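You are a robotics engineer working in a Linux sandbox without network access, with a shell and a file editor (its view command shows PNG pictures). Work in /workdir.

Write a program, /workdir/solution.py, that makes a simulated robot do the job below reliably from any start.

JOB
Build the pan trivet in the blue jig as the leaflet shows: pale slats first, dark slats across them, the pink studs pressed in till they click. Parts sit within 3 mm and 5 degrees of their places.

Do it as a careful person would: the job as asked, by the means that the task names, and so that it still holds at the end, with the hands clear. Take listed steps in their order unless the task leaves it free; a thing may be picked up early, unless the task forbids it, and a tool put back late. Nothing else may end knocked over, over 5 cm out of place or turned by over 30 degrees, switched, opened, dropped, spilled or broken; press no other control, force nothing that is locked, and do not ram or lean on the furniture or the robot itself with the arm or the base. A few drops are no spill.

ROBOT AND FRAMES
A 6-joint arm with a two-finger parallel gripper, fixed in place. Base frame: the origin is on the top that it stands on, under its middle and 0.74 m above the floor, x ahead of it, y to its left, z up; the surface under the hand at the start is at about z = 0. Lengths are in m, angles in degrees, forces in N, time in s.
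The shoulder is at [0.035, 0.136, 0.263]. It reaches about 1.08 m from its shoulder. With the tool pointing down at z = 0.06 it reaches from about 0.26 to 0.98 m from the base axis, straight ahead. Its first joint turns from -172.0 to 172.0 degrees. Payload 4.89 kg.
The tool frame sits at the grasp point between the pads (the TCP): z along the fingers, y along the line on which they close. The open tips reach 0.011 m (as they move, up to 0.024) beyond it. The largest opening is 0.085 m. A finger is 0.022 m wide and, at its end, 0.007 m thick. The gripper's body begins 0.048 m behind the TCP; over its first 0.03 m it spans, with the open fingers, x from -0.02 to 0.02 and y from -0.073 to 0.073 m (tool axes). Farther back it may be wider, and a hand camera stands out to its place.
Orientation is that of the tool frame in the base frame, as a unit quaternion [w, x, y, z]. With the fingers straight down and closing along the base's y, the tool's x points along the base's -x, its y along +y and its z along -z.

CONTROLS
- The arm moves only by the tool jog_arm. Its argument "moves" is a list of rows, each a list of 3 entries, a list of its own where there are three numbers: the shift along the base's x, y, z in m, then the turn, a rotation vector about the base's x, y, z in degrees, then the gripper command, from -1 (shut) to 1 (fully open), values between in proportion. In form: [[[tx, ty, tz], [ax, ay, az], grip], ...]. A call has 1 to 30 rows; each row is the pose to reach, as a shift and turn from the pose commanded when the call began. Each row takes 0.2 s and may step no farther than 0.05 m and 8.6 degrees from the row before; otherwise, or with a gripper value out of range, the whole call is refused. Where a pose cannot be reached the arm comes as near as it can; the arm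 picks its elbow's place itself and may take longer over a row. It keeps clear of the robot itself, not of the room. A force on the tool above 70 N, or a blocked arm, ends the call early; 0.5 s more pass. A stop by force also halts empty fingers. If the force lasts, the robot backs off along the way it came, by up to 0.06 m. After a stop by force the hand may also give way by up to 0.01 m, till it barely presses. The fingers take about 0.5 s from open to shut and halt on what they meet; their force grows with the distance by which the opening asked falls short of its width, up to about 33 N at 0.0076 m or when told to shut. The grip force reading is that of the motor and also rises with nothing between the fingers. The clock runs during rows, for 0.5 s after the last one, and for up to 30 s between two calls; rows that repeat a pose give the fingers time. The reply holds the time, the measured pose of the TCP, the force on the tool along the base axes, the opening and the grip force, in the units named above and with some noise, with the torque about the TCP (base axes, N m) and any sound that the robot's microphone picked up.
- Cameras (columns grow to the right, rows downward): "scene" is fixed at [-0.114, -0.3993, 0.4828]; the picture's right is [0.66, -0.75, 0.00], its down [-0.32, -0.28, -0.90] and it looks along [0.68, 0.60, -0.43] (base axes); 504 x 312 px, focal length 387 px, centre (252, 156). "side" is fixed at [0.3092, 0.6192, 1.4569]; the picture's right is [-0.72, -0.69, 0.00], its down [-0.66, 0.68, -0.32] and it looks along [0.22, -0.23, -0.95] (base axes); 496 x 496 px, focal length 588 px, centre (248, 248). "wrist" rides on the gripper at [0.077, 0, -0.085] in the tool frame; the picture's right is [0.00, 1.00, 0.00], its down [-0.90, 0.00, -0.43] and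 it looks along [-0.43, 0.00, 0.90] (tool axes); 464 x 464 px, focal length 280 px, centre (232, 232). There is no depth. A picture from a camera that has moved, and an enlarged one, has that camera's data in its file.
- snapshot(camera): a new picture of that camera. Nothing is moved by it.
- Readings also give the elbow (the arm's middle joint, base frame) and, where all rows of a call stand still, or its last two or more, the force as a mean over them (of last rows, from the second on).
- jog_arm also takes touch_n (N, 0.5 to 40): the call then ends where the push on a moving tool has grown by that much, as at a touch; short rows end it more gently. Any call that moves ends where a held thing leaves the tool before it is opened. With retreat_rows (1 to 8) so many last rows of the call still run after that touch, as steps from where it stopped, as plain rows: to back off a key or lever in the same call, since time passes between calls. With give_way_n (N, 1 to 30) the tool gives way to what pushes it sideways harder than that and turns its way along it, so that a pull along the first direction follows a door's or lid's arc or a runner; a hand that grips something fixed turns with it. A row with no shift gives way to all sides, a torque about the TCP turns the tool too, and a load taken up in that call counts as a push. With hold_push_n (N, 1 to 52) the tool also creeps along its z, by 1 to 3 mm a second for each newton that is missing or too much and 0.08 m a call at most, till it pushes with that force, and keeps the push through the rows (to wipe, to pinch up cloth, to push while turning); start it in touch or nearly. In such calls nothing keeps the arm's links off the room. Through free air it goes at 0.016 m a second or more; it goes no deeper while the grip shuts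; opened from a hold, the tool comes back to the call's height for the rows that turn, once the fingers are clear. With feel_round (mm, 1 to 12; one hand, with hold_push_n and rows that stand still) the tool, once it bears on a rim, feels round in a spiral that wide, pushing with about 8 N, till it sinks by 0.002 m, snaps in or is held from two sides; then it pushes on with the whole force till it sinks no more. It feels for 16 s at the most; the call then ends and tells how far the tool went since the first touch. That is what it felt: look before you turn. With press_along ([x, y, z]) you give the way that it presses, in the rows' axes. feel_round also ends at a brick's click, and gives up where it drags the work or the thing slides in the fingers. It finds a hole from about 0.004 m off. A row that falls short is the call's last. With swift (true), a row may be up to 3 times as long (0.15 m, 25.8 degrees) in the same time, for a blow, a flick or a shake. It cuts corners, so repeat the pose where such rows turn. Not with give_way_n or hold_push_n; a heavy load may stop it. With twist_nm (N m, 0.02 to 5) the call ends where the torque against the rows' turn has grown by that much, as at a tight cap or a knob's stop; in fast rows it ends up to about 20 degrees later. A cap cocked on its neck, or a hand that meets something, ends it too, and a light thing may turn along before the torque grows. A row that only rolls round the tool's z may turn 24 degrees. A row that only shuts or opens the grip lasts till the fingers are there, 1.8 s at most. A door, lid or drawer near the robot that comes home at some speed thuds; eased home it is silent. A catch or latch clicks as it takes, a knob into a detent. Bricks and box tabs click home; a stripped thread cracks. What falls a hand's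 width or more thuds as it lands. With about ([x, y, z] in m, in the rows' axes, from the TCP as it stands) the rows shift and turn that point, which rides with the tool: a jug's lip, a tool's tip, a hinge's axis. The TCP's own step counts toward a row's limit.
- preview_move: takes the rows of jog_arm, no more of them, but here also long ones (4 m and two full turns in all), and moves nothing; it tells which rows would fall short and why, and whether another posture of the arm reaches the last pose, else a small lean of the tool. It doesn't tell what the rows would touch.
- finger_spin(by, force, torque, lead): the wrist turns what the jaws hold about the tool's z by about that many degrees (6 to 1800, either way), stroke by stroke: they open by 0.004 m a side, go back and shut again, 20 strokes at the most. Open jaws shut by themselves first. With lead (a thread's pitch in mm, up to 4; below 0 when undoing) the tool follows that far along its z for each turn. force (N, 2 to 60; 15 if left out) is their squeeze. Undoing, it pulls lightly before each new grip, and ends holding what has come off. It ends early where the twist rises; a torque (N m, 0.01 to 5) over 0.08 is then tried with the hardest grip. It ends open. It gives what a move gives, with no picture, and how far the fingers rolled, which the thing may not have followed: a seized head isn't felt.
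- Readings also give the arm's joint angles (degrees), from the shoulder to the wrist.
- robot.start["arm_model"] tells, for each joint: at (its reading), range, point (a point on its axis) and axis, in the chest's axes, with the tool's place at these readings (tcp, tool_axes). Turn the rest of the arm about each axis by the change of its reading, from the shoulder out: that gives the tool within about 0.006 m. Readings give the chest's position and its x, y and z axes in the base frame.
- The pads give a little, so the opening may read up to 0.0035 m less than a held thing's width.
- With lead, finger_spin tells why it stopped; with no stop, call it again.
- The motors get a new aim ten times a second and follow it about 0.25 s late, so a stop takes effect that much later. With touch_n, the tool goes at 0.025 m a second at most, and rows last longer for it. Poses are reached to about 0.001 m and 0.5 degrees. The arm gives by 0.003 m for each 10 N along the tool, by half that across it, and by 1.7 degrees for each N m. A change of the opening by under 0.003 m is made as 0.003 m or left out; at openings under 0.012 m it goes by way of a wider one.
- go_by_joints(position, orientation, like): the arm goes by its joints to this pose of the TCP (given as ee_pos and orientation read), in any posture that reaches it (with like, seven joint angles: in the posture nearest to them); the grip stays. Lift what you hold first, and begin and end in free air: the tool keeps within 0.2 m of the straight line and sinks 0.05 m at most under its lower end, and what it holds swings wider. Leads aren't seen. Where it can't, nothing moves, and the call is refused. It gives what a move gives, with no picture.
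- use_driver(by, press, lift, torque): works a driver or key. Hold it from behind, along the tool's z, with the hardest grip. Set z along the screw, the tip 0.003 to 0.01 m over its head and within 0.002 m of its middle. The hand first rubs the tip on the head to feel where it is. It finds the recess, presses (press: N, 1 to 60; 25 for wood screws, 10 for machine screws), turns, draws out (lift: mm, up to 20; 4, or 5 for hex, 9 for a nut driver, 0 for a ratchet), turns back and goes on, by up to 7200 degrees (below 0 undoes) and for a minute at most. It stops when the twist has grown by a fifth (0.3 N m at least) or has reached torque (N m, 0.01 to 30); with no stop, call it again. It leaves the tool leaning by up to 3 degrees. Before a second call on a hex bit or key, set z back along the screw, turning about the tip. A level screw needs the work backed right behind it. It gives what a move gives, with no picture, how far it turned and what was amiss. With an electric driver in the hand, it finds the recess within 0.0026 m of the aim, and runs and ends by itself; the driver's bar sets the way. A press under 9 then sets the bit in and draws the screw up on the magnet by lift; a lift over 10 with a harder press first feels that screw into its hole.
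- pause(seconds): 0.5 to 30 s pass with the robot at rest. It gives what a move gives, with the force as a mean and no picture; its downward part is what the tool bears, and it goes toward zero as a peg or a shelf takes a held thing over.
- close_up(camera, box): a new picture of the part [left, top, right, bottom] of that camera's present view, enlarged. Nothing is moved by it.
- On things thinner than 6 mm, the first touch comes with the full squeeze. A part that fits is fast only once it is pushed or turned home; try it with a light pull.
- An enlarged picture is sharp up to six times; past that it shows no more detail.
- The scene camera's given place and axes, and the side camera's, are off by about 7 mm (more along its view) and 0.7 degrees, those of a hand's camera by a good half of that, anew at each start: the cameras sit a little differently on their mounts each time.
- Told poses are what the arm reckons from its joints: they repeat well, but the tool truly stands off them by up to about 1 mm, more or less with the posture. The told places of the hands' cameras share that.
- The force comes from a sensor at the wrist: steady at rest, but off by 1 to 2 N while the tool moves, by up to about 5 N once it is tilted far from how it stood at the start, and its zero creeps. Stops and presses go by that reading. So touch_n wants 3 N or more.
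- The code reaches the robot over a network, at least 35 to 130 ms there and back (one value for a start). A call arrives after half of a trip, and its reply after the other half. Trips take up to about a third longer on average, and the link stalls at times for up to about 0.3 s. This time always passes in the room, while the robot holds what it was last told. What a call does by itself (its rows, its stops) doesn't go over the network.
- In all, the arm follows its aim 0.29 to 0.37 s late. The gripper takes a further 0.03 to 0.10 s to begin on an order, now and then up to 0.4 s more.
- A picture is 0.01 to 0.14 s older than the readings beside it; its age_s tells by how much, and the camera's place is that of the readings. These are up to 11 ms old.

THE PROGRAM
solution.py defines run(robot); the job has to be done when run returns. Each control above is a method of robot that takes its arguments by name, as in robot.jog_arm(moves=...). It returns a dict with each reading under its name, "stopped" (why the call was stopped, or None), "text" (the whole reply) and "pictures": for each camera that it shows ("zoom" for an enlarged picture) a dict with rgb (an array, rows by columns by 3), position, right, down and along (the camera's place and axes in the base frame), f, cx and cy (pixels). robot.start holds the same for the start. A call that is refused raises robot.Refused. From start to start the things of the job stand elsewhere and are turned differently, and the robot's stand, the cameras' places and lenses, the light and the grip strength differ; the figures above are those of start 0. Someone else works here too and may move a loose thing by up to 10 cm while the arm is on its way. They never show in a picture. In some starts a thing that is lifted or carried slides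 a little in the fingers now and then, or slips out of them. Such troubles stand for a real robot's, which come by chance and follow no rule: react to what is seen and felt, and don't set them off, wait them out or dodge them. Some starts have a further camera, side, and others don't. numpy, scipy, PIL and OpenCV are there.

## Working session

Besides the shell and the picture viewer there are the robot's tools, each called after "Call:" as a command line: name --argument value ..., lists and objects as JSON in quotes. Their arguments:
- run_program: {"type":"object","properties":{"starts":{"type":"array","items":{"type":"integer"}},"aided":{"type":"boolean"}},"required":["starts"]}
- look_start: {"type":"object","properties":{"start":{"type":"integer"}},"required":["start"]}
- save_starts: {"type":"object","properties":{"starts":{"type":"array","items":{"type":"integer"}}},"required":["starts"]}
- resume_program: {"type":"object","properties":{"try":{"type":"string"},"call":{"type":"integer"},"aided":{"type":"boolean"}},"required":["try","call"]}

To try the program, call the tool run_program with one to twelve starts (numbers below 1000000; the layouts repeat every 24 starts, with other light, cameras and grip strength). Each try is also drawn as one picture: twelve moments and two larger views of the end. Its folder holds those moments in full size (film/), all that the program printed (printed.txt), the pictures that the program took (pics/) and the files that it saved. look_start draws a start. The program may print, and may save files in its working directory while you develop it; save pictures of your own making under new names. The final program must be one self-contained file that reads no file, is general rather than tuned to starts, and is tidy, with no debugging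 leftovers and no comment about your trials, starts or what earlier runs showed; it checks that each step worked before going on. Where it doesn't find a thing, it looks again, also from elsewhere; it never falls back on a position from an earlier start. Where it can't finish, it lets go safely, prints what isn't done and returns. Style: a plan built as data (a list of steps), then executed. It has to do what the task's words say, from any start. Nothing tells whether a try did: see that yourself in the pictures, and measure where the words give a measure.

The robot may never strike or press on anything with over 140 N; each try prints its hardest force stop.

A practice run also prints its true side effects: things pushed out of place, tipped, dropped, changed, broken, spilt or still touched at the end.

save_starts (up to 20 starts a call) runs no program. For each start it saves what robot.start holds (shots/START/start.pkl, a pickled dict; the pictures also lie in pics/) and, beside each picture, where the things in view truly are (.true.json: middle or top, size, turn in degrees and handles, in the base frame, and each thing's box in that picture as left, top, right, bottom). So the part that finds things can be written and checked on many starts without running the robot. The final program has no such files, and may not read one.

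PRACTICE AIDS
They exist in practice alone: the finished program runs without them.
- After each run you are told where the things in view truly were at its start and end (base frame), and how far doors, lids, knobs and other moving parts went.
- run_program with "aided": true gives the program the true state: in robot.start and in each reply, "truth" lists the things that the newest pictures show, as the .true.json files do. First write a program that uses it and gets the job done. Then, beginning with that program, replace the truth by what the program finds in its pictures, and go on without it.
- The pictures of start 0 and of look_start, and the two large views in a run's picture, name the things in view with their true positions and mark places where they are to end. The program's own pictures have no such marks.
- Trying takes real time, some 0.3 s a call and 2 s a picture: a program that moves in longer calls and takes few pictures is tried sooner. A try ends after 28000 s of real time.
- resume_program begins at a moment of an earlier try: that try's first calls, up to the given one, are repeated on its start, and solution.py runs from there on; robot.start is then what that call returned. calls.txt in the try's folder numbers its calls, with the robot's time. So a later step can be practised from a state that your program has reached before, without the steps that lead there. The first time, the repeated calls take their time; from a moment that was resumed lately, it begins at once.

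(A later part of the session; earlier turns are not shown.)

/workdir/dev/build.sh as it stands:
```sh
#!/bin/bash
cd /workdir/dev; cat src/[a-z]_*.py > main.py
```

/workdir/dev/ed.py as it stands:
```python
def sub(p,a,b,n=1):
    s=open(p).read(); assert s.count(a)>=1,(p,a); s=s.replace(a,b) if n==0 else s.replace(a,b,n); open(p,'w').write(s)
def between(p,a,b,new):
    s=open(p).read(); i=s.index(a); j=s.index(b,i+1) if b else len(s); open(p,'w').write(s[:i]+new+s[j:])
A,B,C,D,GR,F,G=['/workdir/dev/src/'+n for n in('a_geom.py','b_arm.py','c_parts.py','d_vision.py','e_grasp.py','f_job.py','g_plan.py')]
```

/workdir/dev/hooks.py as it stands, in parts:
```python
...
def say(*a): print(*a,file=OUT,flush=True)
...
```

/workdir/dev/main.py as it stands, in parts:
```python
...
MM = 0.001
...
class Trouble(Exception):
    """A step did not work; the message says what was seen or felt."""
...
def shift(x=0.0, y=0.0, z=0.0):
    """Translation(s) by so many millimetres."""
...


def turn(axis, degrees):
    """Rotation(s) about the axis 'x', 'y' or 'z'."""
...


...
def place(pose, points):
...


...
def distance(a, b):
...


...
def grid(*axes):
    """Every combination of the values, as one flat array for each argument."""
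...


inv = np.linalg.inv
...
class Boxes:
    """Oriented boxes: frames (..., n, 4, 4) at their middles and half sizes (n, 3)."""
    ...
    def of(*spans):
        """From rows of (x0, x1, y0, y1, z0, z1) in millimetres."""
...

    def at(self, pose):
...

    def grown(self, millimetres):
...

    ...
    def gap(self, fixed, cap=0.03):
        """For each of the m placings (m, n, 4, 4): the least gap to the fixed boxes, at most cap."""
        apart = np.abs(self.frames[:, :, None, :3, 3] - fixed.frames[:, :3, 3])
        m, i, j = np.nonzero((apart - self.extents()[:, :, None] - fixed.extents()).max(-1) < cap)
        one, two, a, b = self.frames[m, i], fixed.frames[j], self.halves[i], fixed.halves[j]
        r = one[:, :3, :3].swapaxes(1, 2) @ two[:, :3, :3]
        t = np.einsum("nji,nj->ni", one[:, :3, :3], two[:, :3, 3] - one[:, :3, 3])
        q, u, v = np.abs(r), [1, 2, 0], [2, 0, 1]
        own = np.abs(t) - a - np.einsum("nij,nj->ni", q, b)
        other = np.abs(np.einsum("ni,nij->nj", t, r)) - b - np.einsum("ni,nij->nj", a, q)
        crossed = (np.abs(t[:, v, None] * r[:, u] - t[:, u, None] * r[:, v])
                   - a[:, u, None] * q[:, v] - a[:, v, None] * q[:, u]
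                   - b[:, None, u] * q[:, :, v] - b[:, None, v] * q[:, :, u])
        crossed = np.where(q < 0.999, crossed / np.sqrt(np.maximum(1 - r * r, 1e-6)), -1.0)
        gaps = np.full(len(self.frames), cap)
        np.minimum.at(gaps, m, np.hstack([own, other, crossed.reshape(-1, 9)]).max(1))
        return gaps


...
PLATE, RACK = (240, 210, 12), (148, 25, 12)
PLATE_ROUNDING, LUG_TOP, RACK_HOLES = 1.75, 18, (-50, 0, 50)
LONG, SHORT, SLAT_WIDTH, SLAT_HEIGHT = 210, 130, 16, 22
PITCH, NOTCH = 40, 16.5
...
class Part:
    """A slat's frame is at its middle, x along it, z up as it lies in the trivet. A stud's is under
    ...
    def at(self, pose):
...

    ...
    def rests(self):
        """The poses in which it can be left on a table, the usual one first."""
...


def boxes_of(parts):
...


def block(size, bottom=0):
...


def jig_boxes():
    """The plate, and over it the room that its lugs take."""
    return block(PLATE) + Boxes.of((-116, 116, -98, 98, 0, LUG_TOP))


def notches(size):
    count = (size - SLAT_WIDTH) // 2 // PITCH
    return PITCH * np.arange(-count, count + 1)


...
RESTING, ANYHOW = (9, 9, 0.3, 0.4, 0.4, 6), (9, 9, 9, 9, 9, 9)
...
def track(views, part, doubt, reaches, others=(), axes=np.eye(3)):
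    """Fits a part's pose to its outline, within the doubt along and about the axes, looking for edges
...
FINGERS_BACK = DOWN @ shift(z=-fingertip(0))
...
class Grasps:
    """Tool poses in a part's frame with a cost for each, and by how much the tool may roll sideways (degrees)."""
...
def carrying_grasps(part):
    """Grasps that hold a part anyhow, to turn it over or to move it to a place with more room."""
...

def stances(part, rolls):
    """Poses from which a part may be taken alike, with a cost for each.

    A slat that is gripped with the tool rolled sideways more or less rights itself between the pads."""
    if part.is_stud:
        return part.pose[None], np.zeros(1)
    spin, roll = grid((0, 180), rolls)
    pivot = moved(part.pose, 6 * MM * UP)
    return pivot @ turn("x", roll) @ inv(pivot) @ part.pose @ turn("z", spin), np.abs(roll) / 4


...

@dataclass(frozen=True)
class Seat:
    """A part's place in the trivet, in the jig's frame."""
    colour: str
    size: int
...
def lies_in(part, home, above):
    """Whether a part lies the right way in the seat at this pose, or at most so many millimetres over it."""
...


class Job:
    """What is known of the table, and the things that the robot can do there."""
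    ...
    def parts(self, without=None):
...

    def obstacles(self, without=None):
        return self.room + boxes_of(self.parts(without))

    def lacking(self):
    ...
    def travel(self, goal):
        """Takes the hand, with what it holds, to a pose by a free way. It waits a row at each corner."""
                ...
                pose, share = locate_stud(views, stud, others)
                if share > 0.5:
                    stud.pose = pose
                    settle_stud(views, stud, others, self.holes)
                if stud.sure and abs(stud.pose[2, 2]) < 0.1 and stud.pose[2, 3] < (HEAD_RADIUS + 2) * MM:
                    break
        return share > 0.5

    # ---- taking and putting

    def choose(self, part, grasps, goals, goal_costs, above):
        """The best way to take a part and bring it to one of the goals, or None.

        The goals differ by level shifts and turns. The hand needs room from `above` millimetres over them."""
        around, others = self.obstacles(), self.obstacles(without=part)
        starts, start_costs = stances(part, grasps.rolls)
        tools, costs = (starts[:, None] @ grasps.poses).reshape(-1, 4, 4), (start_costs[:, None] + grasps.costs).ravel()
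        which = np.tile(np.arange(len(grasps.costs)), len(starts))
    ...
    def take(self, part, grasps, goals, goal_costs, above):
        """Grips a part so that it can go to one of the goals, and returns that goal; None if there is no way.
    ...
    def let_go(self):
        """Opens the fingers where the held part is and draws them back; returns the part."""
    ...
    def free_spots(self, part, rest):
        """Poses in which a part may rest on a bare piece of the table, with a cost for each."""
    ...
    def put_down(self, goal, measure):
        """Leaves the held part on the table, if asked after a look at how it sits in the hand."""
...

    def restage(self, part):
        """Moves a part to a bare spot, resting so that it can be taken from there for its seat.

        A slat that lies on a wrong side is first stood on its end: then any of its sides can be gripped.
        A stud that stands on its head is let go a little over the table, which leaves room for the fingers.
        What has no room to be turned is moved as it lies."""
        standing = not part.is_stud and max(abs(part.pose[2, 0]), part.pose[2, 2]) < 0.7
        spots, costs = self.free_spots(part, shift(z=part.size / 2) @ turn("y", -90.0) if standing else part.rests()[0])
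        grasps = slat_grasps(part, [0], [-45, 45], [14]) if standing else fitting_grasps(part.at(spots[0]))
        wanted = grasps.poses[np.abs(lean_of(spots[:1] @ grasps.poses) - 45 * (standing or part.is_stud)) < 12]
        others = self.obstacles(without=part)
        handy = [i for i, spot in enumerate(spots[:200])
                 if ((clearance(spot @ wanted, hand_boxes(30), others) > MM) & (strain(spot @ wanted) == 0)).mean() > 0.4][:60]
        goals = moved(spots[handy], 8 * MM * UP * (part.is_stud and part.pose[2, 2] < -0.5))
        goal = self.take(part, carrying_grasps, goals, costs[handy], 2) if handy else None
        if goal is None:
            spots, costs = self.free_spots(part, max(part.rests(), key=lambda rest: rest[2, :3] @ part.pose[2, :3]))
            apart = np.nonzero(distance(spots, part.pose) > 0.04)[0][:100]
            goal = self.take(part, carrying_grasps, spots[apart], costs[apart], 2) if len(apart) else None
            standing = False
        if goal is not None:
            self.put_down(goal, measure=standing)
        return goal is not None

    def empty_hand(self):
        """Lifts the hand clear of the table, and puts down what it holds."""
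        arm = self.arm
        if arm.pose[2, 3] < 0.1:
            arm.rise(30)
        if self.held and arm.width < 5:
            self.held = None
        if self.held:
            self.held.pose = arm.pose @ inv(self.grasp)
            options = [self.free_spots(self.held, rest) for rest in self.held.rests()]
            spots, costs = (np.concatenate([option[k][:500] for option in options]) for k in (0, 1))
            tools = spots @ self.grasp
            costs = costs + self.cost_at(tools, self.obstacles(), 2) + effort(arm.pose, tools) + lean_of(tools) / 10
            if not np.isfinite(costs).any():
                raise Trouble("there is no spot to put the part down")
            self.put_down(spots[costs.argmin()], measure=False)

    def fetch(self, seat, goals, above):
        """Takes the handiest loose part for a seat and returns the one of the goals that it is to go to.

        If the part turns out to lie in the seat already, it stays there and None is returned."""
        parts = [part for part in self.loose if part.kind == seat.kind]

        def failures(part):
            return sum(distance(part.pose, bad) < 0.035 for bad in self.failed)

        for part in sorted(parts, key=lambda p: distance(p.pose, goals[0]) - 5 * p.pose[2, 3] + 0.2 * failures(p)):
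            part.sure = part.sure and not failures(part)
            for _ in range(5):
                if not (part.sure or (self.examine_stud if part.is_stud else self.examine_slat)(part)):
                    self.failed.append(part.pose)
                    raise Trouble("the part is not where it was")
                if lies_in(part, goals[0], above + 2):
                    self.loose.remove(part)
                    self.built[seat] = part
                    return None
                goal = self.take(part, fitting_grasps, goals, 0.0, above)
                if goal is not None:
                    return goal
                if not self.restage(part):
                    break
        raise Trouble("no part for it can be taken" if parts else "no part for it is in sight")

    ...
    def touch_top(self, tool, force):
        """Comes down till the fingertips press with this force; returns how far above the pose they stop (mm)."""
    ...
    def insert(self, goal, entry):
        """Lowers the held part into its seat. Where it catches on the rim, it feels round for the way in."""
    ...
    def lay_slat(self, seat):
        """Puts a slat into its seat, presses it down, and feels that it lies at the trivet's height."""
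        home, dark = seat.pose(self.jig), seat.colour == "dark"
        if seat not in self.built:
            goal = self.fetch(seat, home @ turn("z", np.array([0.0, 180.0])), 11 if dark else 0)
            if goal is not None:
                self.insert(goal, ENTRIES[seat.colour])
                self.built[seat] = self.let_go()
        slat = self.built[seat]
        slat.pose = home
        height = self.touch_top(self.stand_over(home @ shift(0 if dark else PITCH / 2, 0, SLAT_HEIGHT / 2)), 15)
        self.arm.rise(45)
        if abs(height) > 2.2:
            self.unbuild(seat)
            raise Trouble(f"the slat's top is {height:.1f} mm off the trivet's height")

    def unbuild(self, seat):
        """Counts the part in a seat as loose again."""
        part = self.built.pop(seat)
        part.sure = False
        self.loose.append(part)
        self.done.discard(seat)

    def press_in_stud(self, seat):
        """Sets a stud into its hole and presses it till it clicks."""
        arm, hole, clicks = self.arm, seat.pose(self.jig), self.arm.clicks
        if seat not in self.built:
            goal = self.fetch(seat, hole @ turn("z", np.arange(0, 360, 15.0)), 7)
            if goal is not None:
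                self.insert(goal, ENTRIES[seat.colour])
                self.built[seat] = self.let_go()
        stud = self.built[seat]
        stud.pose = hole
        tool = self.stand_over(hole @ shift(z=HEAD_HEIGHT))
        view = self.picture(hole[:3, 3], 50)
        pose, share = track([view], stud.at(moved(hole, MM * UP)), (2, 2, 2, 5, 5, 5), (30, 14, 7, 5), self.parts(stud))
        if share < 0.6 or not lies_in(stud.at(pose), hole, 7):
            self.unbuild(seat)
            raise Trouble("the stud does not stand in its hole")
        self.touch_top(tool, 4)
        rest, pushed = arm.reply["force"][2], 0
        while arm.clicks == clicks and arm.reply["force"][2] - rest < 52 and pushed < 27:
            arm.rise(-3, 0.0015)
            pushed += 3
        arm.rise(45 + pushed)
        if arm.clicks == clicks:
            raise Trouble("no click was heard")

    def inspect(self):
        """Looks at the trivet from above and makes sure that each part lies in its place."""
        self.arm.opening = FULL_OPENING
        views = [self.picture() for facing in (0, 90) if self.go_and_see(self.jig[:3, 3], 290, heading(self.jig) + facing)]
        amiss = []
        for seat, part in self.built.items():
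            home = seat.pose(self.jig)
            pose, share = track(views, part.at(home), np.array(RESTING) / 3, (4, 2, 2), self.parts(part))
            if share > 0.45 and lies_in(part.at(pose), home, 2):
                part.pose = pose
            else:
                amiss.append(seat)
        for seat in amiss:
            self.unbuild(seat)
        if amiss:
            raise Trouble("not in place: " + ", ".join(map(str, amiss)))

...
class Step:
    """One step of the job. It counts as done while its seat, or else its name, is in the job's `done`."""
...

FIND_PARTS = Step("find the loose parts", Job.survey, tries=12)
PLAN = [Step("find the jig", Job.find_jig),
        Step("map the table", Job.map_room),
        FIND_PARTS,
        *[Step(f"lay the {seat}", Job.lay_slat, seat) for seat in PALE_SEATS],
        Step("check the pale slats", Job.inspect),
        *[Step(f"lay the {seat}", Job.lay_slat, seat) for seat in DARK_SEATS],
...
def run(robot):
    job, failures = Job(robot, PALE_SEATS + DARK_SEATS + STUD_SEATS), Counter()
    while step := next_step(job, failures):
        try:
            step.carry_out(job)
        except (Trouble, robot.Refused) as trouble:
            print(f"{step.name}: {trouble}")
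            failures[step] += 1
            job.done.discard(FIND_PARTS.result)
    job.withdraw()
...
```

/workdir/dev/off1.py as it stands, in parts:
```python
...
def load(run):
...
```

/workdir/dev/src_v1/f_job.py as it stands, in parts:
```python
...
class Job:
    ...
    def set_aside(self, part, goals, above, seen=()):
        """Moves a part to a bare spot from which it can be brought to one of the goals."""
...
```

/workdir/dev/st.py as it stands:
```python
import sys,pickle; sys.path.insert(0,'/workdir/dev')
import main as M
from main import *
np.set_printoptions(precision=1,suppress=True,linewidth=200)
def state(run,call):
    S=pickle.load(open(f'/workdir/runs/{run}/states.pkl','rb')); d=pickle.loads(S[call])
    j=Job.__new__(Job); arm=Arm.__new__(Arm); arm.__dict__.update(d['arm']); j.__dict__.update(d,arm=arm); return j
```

```bash
cd /workdir && python3 dev/show.py 3 1.1 027_start21:80,83,84; tail -30 runs/027_start18/trace.txt | cut -c1-200 | head -20; dmesg 2>/dev/null | tail -5; free -m; cat /sys/fs/cgroup/memory.max /sys/fs/cgroup/memory.events 2>/dev/null; ls -la runs/027_start21/*.pkl
```

```text
    track 36 look_in_hand<insert<lay_slat dark 130 d [-0.1  0.2  0.1  0.   0.3  0.1] q0.93 at [80.1 -0.6 59.8]
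    t348 insert<lay_slat<carry_out err [ 0.  -0.7  2.7] F [-1.7  1.3  8.4] w16.1  
    t349 grip<let_go<lay_slat err [0. 0. 0.] F [ 0.4 -0.2  0.7] w24.8  
    t357 touch_top<lay_slat<carry_out err [ 0.1 -0.3  8.1] F [ 0.1 -0.3  1.9] w0.0 stopped in row 17: the force on the tool changed by as much as was ask 
STEP lay the short dark slat at (-80, 0) t359 real327 call 182
    choose dark open 30 lean 0/0 camup -0.0 tip [20.  0.  4.] t0.0
    track 37 take<fetch<lay_slat dark 130 d [ 0.6 -0.3  0.1  0.   0.2 -0.1] q1.00 at [348.3 111.4  11.6]
    choose dark open 30 lean 0/0 camup -0.0 tip [20.  0.  4.] t0.0
    t370 take<fetch<lay_slat err [ 0.5 -0.3  0. ] F [-0.1 -0.4  0.4] w30.0  
    t371 grip<take<fetch err [0.  0.  0.1] F [-0.4 -0.2  0.7] w16.1  
    track 38 look_in_hand<insert<lay_slat dark 130 d [ 0.1  0.2  0.  -0.1  0.3  0.2] q0.84 at [-79.7   0.1  60.1]
    t382 insert<lay_slat<carry_out err [-0.2  0.   2.7] F [1.4 0.2 5.2] w16.1  
    t384 grip<let_go<lay_slat err [-0.1  0.   0. ] F [-0.1 -0.6  0.6] w24.8  
    t392 touch_top<lay_slat<carry_out err [-0.3 -0.6  8. ] F [ 0.6 -0.6  1.7] w0.0 stopped in row 17: the force on the tool changed by as much as was ask 
STEP check the dark slats t394 real352 call 199
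STEP press in the stud at (0, 60) t401 real357 call 203
    track 41 settle_stud<examine_stud<fetch pink 0 d [-0.1 -0.   0.  -0.  -0.1  0. ] q0.99 at [-67.4 149.6   7.5]
    examined 41 ('pink', 0) [ -67.4  149.6    7.5 -102.3  -40.2 -102.2] z [ 1.  0. -0.] True True
    choose None pink [-67.4 149.6   7.5]
    choose pink open 30 lean 0/0 camup -0.0 tip [-2. -0.  3.] t6.6
               total        used        free      shared  buff/cache   available
Mem:            3984         484        2805          13         925        3499
Swap:              0           0           0
-rw-r--r-- 1 agent agent 86759041 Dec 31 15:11 runs/027_start21/log.pkl
-rw-r--r-- 1 agent agent     3430 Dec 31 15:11 runs/027_start21/state.pkl
-rw-r--r-- 1 agent agent 26811284 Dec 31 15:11 runs/027_start21/states.pkl
```

View /workdir/dev/a.png

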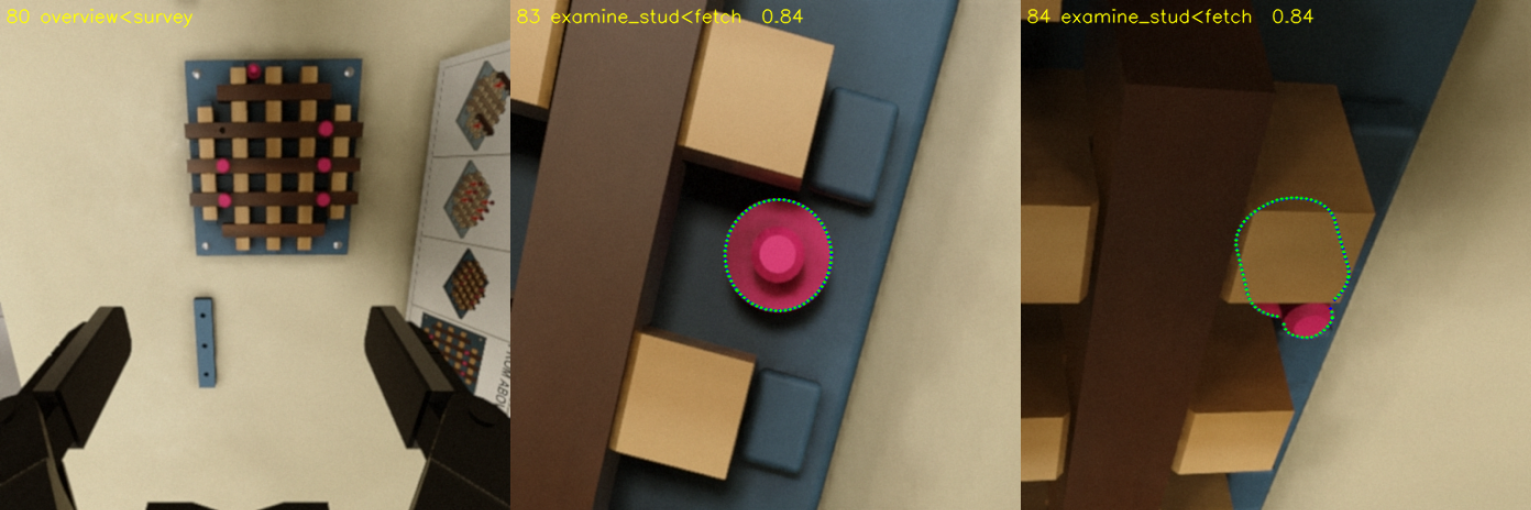

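```bash
cd /workdir
cat > dev/mem.py <<'E'
import sys,resource,time,re; sys.path.insert(0,'/workdir/dev')
from st import *
S=pickle.load(open('/workdir/runs/026_start12/states.pkl','rb')); calls=sorted(S)
for c in calls:
    j=state('026_start12',c)
    if len(j.built)==10: break
del S
p=Part('pink',0,j.jig@shift(11.9,112.3,7.4)@turn('z',35.)@turn('y',-90.),True); j.loose.append(p)
r0=resource.getrusage(0).ru_maxrss/1024; t=time.time()
spots,costs=j.free_spots(p,p.rests()[0]); k=j.choose(p,carrying_grasps(p),spots[:60],costs[:60],2)
print('MB',r0,resource.getrusage(0).ru_maxrss/1024,'s',time.time()-t,k is not None)
E
python3 dev/mem.py; ulimit -a | grep -i mem; python3 dev/show.py 2 1.5 026_start12:9,10 
```

```text
MB 123.94921875 1699.77734375 s 3.1456899642944336 True
max locked memory           (kbytes, -l) 8192
max memory size             (kbytes, -m) unlimited
virtual memory              (kbytes, -v) unlimited
```

View /workdir/dev/a.png

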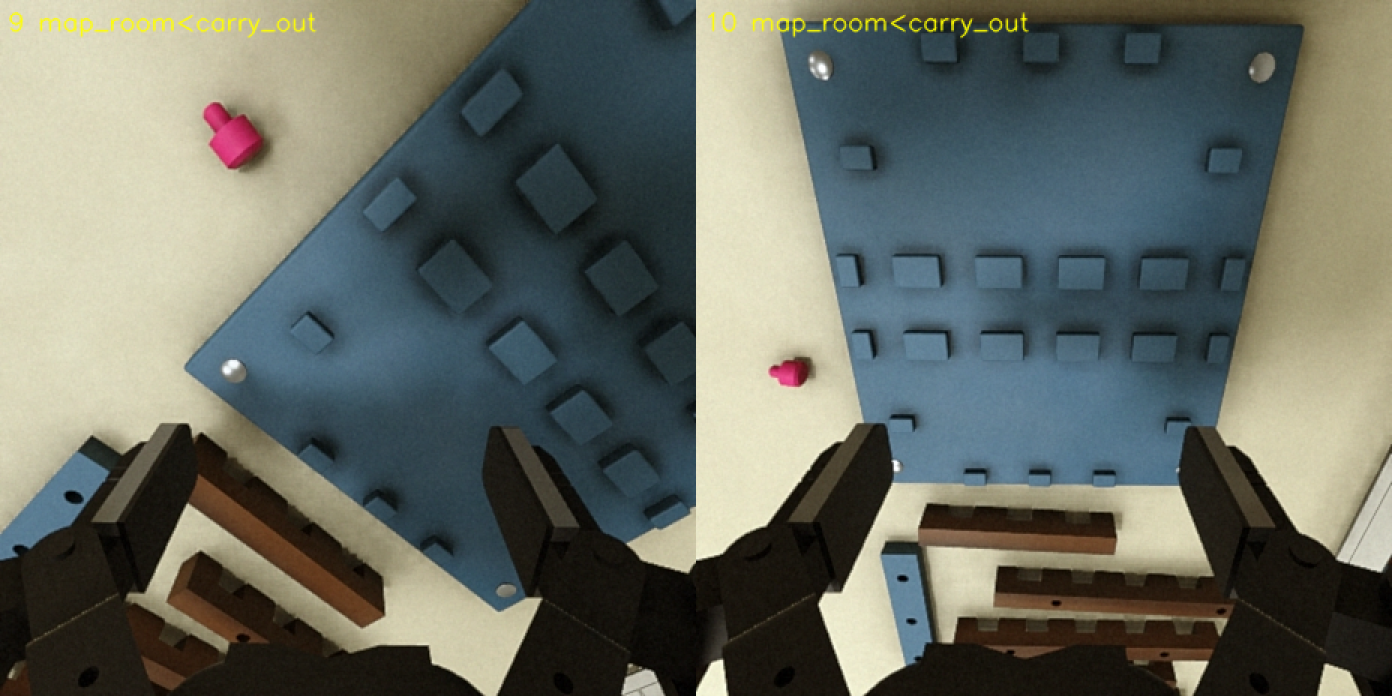

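```bash
cd /workdir && cat > dev/e1.py <<'E'
from ed import *
sub(A,"""        apart = np.abs(self.frames[:, :, None, :3, 3]""","""        if len(self.frames) > 500:
            return np.concatenate([Boxes(half, self.halves).gap(fixed, cap) for half in np.array_split(self.frames, 2)])
        apart = np.abs(self.frames[:, :, None, :3, 3]""")
between(C,"def jig_boxes():","def notches","""def jig_boxes():
    \"\"\"The plate, and on each half of it the row of lugs, the slats' end stops and the bolts.\"\"\"
    stops = [(size / 2, size / 2 + 11, y - 8, y + 8, 0, LUG_TOP)
             for size, y in ((LONG, 0), (LONG, 40), (LONG, -40), (SHORT, 80), (SHORT, -80))]
    half = Boxes.of((12, 28, -99, 99, 0, LUG_TOP), *stops, (-111, 111, 84, 96, 0, PLATE[2] + 2.5))
    return block(PLATE) + half + half.at(turn("z", 180.0))


""")
sub(GR,"def stances(","""def lane_grasps(stud, jig):
    \"\"\"Grasps from straight above on a stud that lies between two pale slats, where the pads just fit.\"\"\"
    x, y, z = place(inv(jig) @ stud.pose, np.array([0, 0, MM])) / MM
    spin, depth = grid((90, 270), np.arange(1, 8))
    tools = jig @ shift(x, (y // PITCH + 0.5) * PITCH, z - depth) @ turn("z", spin) @ FINGERS_BACK
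    return Grasps(inv(stud.pose) @ tools, np.abs(depth - 5) / 2)


def stances(""")
sub(F,"""        return self.room + boxes_of(self.parts(without))
""","""        \"\"\"The boxes round all things but one. Slats in the jig have some play sideways.\"\"\"
        built = boxes_of(part for part in self.built.values() if part is not without).grown(np.array([0, -0.7, 0]))
        return self.room + built + boxes_of(part for part in self.loose if part is not without)
""")
sub(F,"""    def restage(self, part):""","""    def set_aside(self, part, grasps):
        \"\"\"Moves a part, as it lies, to a bare spot; tells whether there was a way.\"\"\"
        spots, costs = self.free_spots(part, max(part.rests(), key=lambda rest: rest[2, :3] @ part.pose[2, :3]))
        apart = np.nonzero(distance(spots, part.pose) > 0.04)[0][:100]
        goal = self.take(part, grasps, spots[apart], costs[apart], 2) if len(apart) else None
        if goal is not None:
            self.put_down(goal, measure=False)
        return goal is not None

    def restage(self, part):""")
between(F,"""        if goal is None:
            spots, costs = self.free_spots(part, max(part.rests()""","    def empty_hand","""        if goal is None:
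            return self.set_aside(part, carrying_grasps)
        self.put_down(goal, measure=standing)
        return True

""")
sub(F,"""                if not (part.sure or (self.examine_stud if part.is_stud else self.examine_slat)(part)):
                    self.failed.append(part.pose)
                    raise Trouble("the part is not where it was")
                if lies_in(part, goals[0], above + 2):
                    self.loose.remove(part)
                    self.built[seat] = part
                    return None
""","""                self.examine(part)
                if self.adopt(part, [seat], above + 2):
                    return None
""")
sub(F,"""    # ---- taking and putting
""","""    def examine(self, part):
        \"\"\"Makes sure of how a part lies.\"\"\"
        if not (part.sure or (self.examine_stud if part.is_stud else self.examine_slat)(part)):
            self.failed.append(part.pose)
            raise Trouble("the part is not where it was")

    def adopt(self, part, seats, above):
        \"\"\"Counts a loose part as built in if it lies in one of these seats; tells whether it does.\"\"\"
        for seat in seats:
            if seat.kind == part.kind and seat not in self.built and lies_in(part, seat.pose(self.jig), above):
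                self.loose.remove(part)
                self.built[seat] = part
                return True
        return False

    # ---- taking and putting
""")
between(F,"    def unbuild(self, seat):","    def press_in_stud","""    def unbuild(self, seat):
        \"\"\"Counts the part in a seat as loose again, and returns it. The studs in a slat will have to be found anew.\"\"\"
        part = self.built.pop(seat)
        part.sure = False
        self.loose.append(part)
        gone = {other for other in self.built if (seat.colour, other.colour) == ("dark", "pink") and other.x == seat.x}
        self.built = {other: self.built[other] for other in self.built if other not in gone}
        self.done -= gone | {seat}
        return part

    def dig_out(self, stud):
        \"\"\"Sets aside a stud that lies on the jig, lifting out the dark slats beside it if they are in the way.\"\"\"
        while not any(self.set_aside(stud, grasps) for grasps in (carrying_grasps, lambda s: lane_grasps(s, self.jig))):
            x = place(inv(self.jig), stud.pose[:3, 3])[0] / MM
            beside = [seat for seat in self.built if seat.colour == "dark" and abs(seat.x - x) < PITCH]
            if not beside:
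                raise Trouble("a stud on the jig cannot be reached")
            slat = self.unbuild(min(beside, key=lambda seat: abs(seat.x - x)))
            slat.sure, stud.sure = True, False
            if not self.set_aside(slat, fitting_grasps):
                raise Trouble("the slat beside a fallen stud cannot be lifted out")
            self.examine(stud)

    def clear_jig(self):
        \"\"\"Sorts out the loose studs on the jig: those that stand in a hole stay, the others are taken off.\"\"\"
        studs = [part for part in self.loose if part.is_stud
                 and (np.abs(place(inv(self.jig), part.pose[:3, 3])[:2]) < np.array(PLATE[:2]) / 2 * MM).all()]
        for stud in studs:
            self.examine(stud)
        for stud in [stud for stud in studs if not self.adopt(stud, self.seats, 7)]:
            self.dig_out(stud)

""")
sub(F,"""            raise Trouble(f"the slat's top is {height:.1f} mm off the trivet's height")
""","""            raise Trouble(f"the slat's top is {height:.1f} mm off the trivet's height")
        if self.arm.clicks:
            self.done -= {LISTED, CLEARED}
""")
sub(F,"""and feels that it lies at the trivet's height.\"\"\"
""","""and feels that it lies at the trivet's height.

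        A slat that is laid again may bring studs with it, so the parts are then listed anew.\"\"\"
""")
sub(F,"""        \"\"\"Sets a stud into its hole and presses it till it clicks.\"\"\"
""","""        \"\"\"Sets a stud into its hole and presses it till it clicks.

        One that was found in its hole may be home already: then it bears the full push at the right height.\"\"\"
""")
sub(F,"""        arm, hole, clicks = self.arm, seat.pose(self.jig), self.arm.clicks
        if seat not in self.built:
""","""        arm, hole, clicks, found = self.arm, seat.pose(self.jig), self.arm.clicks, seat in self.built
        if not found:
""")
sub(F,"""        self.touch_top(tool, 4)
        rest,""","""        height = self.touch_top(tool, 4)
        rest,""")
sub(F,"""        if arm.clicks == clicks:
            raise Trouble("no click was heard")""","""        if arm.clicks == clicks and not (found and abs(height) < 2.2):
            raise Trouble("no click was heard")""")
between(F,"        amiss = []\n","        if amiss:","""        amiss = []
        for seat, part in self.built.items():
            pose, share = track(views, part, np.array(RESTING) / 3, (4, 2, 2), self.parts(part))
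            if share < 0.45 or not lies_in(part.at(pose), seat.pose(self.jig), 2):
                amiss.append(seat)
        for seat in reversed(amiss):
            self.unbuild(seat)
""")
sub(F,"""

@dataclass(frozen=True)
class Seat:""","""
# The steps that have to be done again whenever parts may have moved unseen.
LISTED, CLEARED = "find the loose parts", "clear the jig of stray studs"


@dataclass(frozen=True)
class Seat:""")
sub(G,"""FIND_PARTS = Step("find the loose parts", Job.survey, tries=12)
""","")
sub(G,"""        FIND_PARTS,
""","""        Step(LISTED, Job.survey, tries=12),
        Step(CLEARED, Job.clear_jig, needed_by_later_steps=False, tries=12),
""")
sub(G,"job.done.discard(FIND_PARTS.result)","job.done -= {LISTED, CLEARED}")
E
cd dev && python3 e1.py && ./build.sh && cd .. && python3 dev/mem.py; cat dev/exp5.py; grep -a STEP runs/026_start12/trace.txt | tail -8; grep -a STEP runs/026_start11/trace.txt | tail -8
```

```text
MB 123.9140625 178.19921875 s 2.2213850021362305 True
# puts parts on wrong sides on purpose, then lets the job go on
import sys; sys.path.insert(0,'/workdir/dev')
import hooks, main as M
from main import *
def turn_to(job,part,rest,lift=0,measure=False):
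    if not part.sure: (job.examine_stud if part.is_stud else job.examine_slat)(part)
    spots,costs=job.free_spots(part,rest)
    goal=job.take(part,carrying_grasps,moved(spots[:100],lift*MM*UP),costs[:100],2)
    hooks.say('   MESS',part.kind,goal is not None)
    if goal is not None: job.put_down(goal,measure)
def mess(job):
    near=lambda kind: sorted([p for p in job.loose if p.kind==kind and p.pose[2,3]<0.012],key=lambda p:distance(p.pose,job.jig))
    for p in near(('pink',0))[:2]: turn_to(job,p,p.rests()[2],2)
    for kind,k in ((('pale',LONG),2),(('dark',LONG),1),(('dark',SHORT),2)):
        p=near(kind)[0]
        turn_to(job,p,shift(z=p.size/2)@turn('y',-90.0),measure=True)
        turn_to(job,p,p.rests()[k])
    job.loose=[]; job.done.discard(M.FIND_PARTS.result)
M.PLAN.insert(3,Step('mess',mess,tries=1,needed_by_later_steps=False))
run=hooks.run
STEP check the dark slats t381 real357 call 202
STEP press in the stud at (0, 60) t389 real363 call 206
STEP press in the stud at (40, 60) t459 real430 call 242
STEP press in the stud at (-40, 60) t498 real461 call 265
STEP press in the stud at (0, -60) t536 real490 call 289
STEP press in the stud at (40, -60) t572 real518 call 310
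STEP press in the stud at (-40, -60) t614 real549 call 332
STEP check the trivet t680 real600 call 367
STEP check the dark slats t419 real386 call 215
STEP press in the stud at (0, 60) t427 real392 call 219
STEP press in the stud at (40, 60) t492 real443 call 254
STEP press in the stud at (-40, 60) t534 real475 call 277
STEP press in the stud at (0, -60) t578 real509 call 300
STEP press in the stud at (40, -60) t619 real543 call 324
STEP press in the stud at (-40, -60) t677 real595 call 348
STEP check the trivet t751 real645 call 384
```

```bash
cd /workdir && cat > dev/e1.py <<'E'
from ed import *
sub(F,"""        for seat in reversed(amiss):
            self.unbuild(seat)
""","""        for seat in amiss:
            if seat in self.built:
                self.unbuild(seat)
""")
E
cd dev && python3 e1.py && ./build.sh && cd .. && cat > dev/exp6.py <<'E'
# drops studs into the trivet on purpose, then lets the job go on
import sys; sys.path.insert(0,'/workdir/dev')
import hooks, main as M
from main import *
def dropper(k):
    def mess(job):
        rng=np.random.default_rng(int(abs(job.jig[0,3])*1e5)+k)
        x,y=[(60,20),(20,60),(100,20),(20,97)][k]; x*=rng.choice([-1,1]); y*=rng.choice([-1,1])
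        part=min([p for p in job.loose if p.is_stud],key=lambda p:distance(p.pose,job.jig))
        job.examine(part)
        rest=max(part.rests(),key=lambda r:r[2,:3]@part.pose[2,:3])
        goals=job.jig@shift(x,y,45)@turn('z',np.arange(0,360,45.)+rng.uniform(0,45))@rest
        goal=job.take(part,carrying_grasps,goals,rng.uniform(0,2,8),2)
        hooks.say('   MESS',x,y,goal is not None)
        if goal is not None: job.travel(goal@job.grasp); job.let_go()
        job.done-={LISTED,CLEARED}
    return Step('mess %d'%k,mess,tries=2,needed_by_later_steps=False)
n=len(M.PLAN)
for k in (3,2,1,0): M.PLAN.insert(n-5+k,dropper(k))
run=hooks.run
E
cat > solution.py <<'E'
import sys; sys.path.insert(0,'/workdir/dev')
from exp6 import run
E
python3 -c "
import solution, main
print([s.name for s in main.PLAN][-12:])"
```

```text
['check the dark slats', 'press in the stud at (0, 60)', 'press in the stud at (40, 60)', 'mess 0', 'press in the stud at (-40, 60)', 'mess 1', 'press in the stud at (0, -60)', 'mess 2', 'press in the stud at (40, -60)', 'mess 3', 'press in the stud at (-40, -60)', 'check the trivet']
```

Call:
run_program --starts '[9,11]'

```text
start 9: the program ran to its end; ended at 2083 s after 1044 calls; force stops 0; side effects: none; picture: runs/028_start9/film.png
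truly, at the start (base frame, m): long pale slat middle [0.688, 0.24, 0.011], turned -41.0 degrees; short pale slat middle [0.786, 0.237, 0.011], turned -35.0 degrees; long pale slat middle [0.792, 0.304, 0.011], turned -49.0 degrees; long pale slat middle [0.832, 0.337, 0.011], turned -45.0 degrees; short pale slat middle [0.903, 0.365, 0.011], turned -22.0 degrees; short dark slat middle [0.433, 0.055, 0.011], turned -41.0 degrees; long dark slat middle [0.434, -0.043, 0.011], turned -47.0 degrees; long dark slat middle [0.397, -0.07, 0.011], turned -43.0 degrees; short dark slat middle [0.34, -0.097, 0.011], turned -40.0 degrees; long dark slat middle [0.335, -0.171, 0.011], turned -52.0 degrees; silicone stud middle [0.536, 0.497, 0.008], turned -92.0 degrees; silicone stud middle [0.668, 0.407, 0.013], turned -135.0 degrees; silicone stud middle [0.403, 0.238, 0.008], turned 120.0 degrees; silicone stud middle [0.463, 0.271, 0.008], turned -58.0 degrees; silicone stud middle [0.224, 0.099, 0.008], turned -5.0 degrees; silicone stud middle [0.325, -0.279, 0.008], turned 137.0 degrees
truly, at the end (base frame, m): long pale slat middle [0.556, 0.152, 0.023], turned -135.0 degrees; short pale slat middle [0.612, 0.096, 0.023], turned -135.0 degrees; long pale slat middle [0.584, 0.124, 0.023], turned -135.0 degrees; long pale slat middle [0.527, 0.181, 0.023], turned -135.0 degrees; short pale slat middle [0.499, 0.209, 0.023], turned -135.0 degrees; short dark slat middle [0.499, 0.095, 0.023], turned -45.0 degrees; long dark slat middle [0.527, 0.124, 0.023], turned -45.0 degrees; long dark slat middle [0.555, 0.152, 0.023], turned -45.0 degrees; short dark slat middle [0.612, 0.209, 0.023], turned -45.0 degrees; long dark slat middle [0.584, 0.181, 0.023], turned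 -45.0 degrees; silicone stud middle [0.627, 0.138, 0.035], turned 139.0 degrees; silicone stud middle [0.513, 0.195, 0.035], turned -47.0 degrees; silicone stud middle [0.597, 0.11, 0.035], turned 165.0 degrees; silicone stud middle [0.569, 0.081, 0.035], turned -155.0 degrees; silicone stud middle [0.484, 0.166, 0.035], turned 99.0 degrees; silicone stud middle [0.542, 0.223, 0.035], turned 101.0 degrees
lay the long pale slat at (0, 0): the part is not where it was
clear the jig of stray studs: the part is not where it was
clear the jig of stray studs: the part is not where it was
clear the jig of stray studs: the part is not where it was
clear the jig of stray studs: the part is not where it was
clear the jig of stray studs: the part is not where it was
clear the jig of stray studs: the part is not where it was
clear the jig of stray studs: the part is not where it was
clear the jig of stray studs: the part is not where it was
press in the stud at (40, 60): the part in the hand does not look as it should
press in the stud at (40, 60): the part in the hand does not look as it should
clear the jig of stray studs: the part is not where it was
clear the jig of stray studs: the fingers met something
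the trivet is built

start 11: the program ran to its end; ended at 1650 s after 863 calls; force stops 0; side effects: none; picture: runs/028_start11/film.png
truly, at the start (base frame, m): long pale slat middle [0.309, -0.353, 0.011], turned 1.0 degrees; short pale slat middle [0.333, -0.265, 0.011], turned 6.0 degrees; long pale slat middle [0.384, -0.219, 0.011], turned 2.0 degrees; long pale slat middle [0.348, -0.165, 0.011], turned -4.0 degrees; short pale slat middle [0.348, -0.105, 0.011], turned 0.0 degrees; short dark slat middle [0.24, -0.662, 0.011], turned -2.0 degrees; long dark slat middle [0.372, -0.741, 0.011], turned 2.0 degrees; long dark slat middle [0.332, -0.79, 0.011], turned -1.0 degrees; short dark slat middle [0.304, -0.828, 0.011], turned -4.0 degrees; long dark slat middle [0.276, -0.925, 0.011], turned 20.0 degrees; silicone stud middle [0.202, -0.159, 0.008], turned -74.0 degrees; silicone stud middle [0.212, -0.235, 0.008], turned -132.0 degrees; silicone stud middle [0.401, -0.42, 0.008], turned 46.0 degrees; silicone stud middle [0.386, -0.658, 0.008], turned 5.0 degrees; silicone stud middle [0.185, -0.76, 0.013], turned -90.0 degrees; silicone stud middle [0.125, -0.796, 0.008], turned -137.0 degrees
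truly, at the end (base frame, m): long pale slat middle [0.285, -0.5, 0.023], turned -90.0 degrees; short pale slat middle [0.365, -0.5, 0.023], turned -90.0 degrees; long pale slat middle [0.325, -0.5, 0.023], turned -90.0 degrees; long pale slat middle [0.245, -0.5, 0.023], turned -90.0 degrees; short pale slat middle [0.205, -0.5, 0.023], turned -90.0 degrees; short dark slat middle [0.285, -0.581, 0.023], turned 0.0 degrees; long dark slat middle [0.286, -0.501, 0.023], turned 0.0 degrees; long dark slat middle [0.286, -0.541, 0.023], turned 0.0 degrees; short dark slat middle [0.285, -0.42, 0.023], turned 0.0 degrees; long dark slat middle [0.285, -0.461, 0.023], turned 0.0 degrees; silicone stud middle [0.226, -0.541, 0.035], turned 87.0 degrees; silicone stud middle [0.268, -0.557, 0.021], turned -141.0 degrees; silicone stud middle [0.346, -0.501, 0.035], turned 75.0 degrees; silicone stud middle [0.346, -0.541, 0.035], turned 79.0 degrees; silicone stud middle [0.345, -0.461, 0.035], turned -127.0 degrees; silicone stud middle [0.226, -0.501, 0.035], turned -6.0 degrees
clear the jig of stray studs: the part is not where it was
clear the jig of stray studs: the part is not where it was
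clear the jig of stray studs: a stud on the jig cannot be reached
clear the jig of stray studs: a stud on the jig cannot be reached
clear the jig of stray studs: a stud on the jig cannot be reached
clear the jig of stray studs: a stud on the jig cannot be reached
clear the jig of stray studs: a stud on the jig cannot be reached
clear the jig of stray studs: a stud on the jig cannot be reached
clear the jig of stray studs: a stud on the jig cannot be reached
clear the jig of stray studs: a stud on the jig cannot be reached
clear the jig of stray studs: a stud on the jig cannot be reached
clear the jig of stray studs: a stud on the jig cannot be reached
press in the stud at (-40, 60): the part in the hand does not look as it should
mess 3: the part is not where it was
mess 3: the part is not where it was
press in the stud at (-40, -60): the part is not where it was
press in the stud at (-40, -60): the part is not where it was
press in the stud at (-40, -60): no part for it can be taken
press in the stud at (-40, -60): the part is not where it was
press in the stud at (-40, -60): the part is not where it was
press in the stud at (-40, -60): no part for it can be taken
press in the stud at (-40, -60): no part for it can be taken
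press in the stud at (-40, -60): the part is not where it was
not done: clear the jig of stray studs; mess 3; press in the stud at (-40, -60)
```

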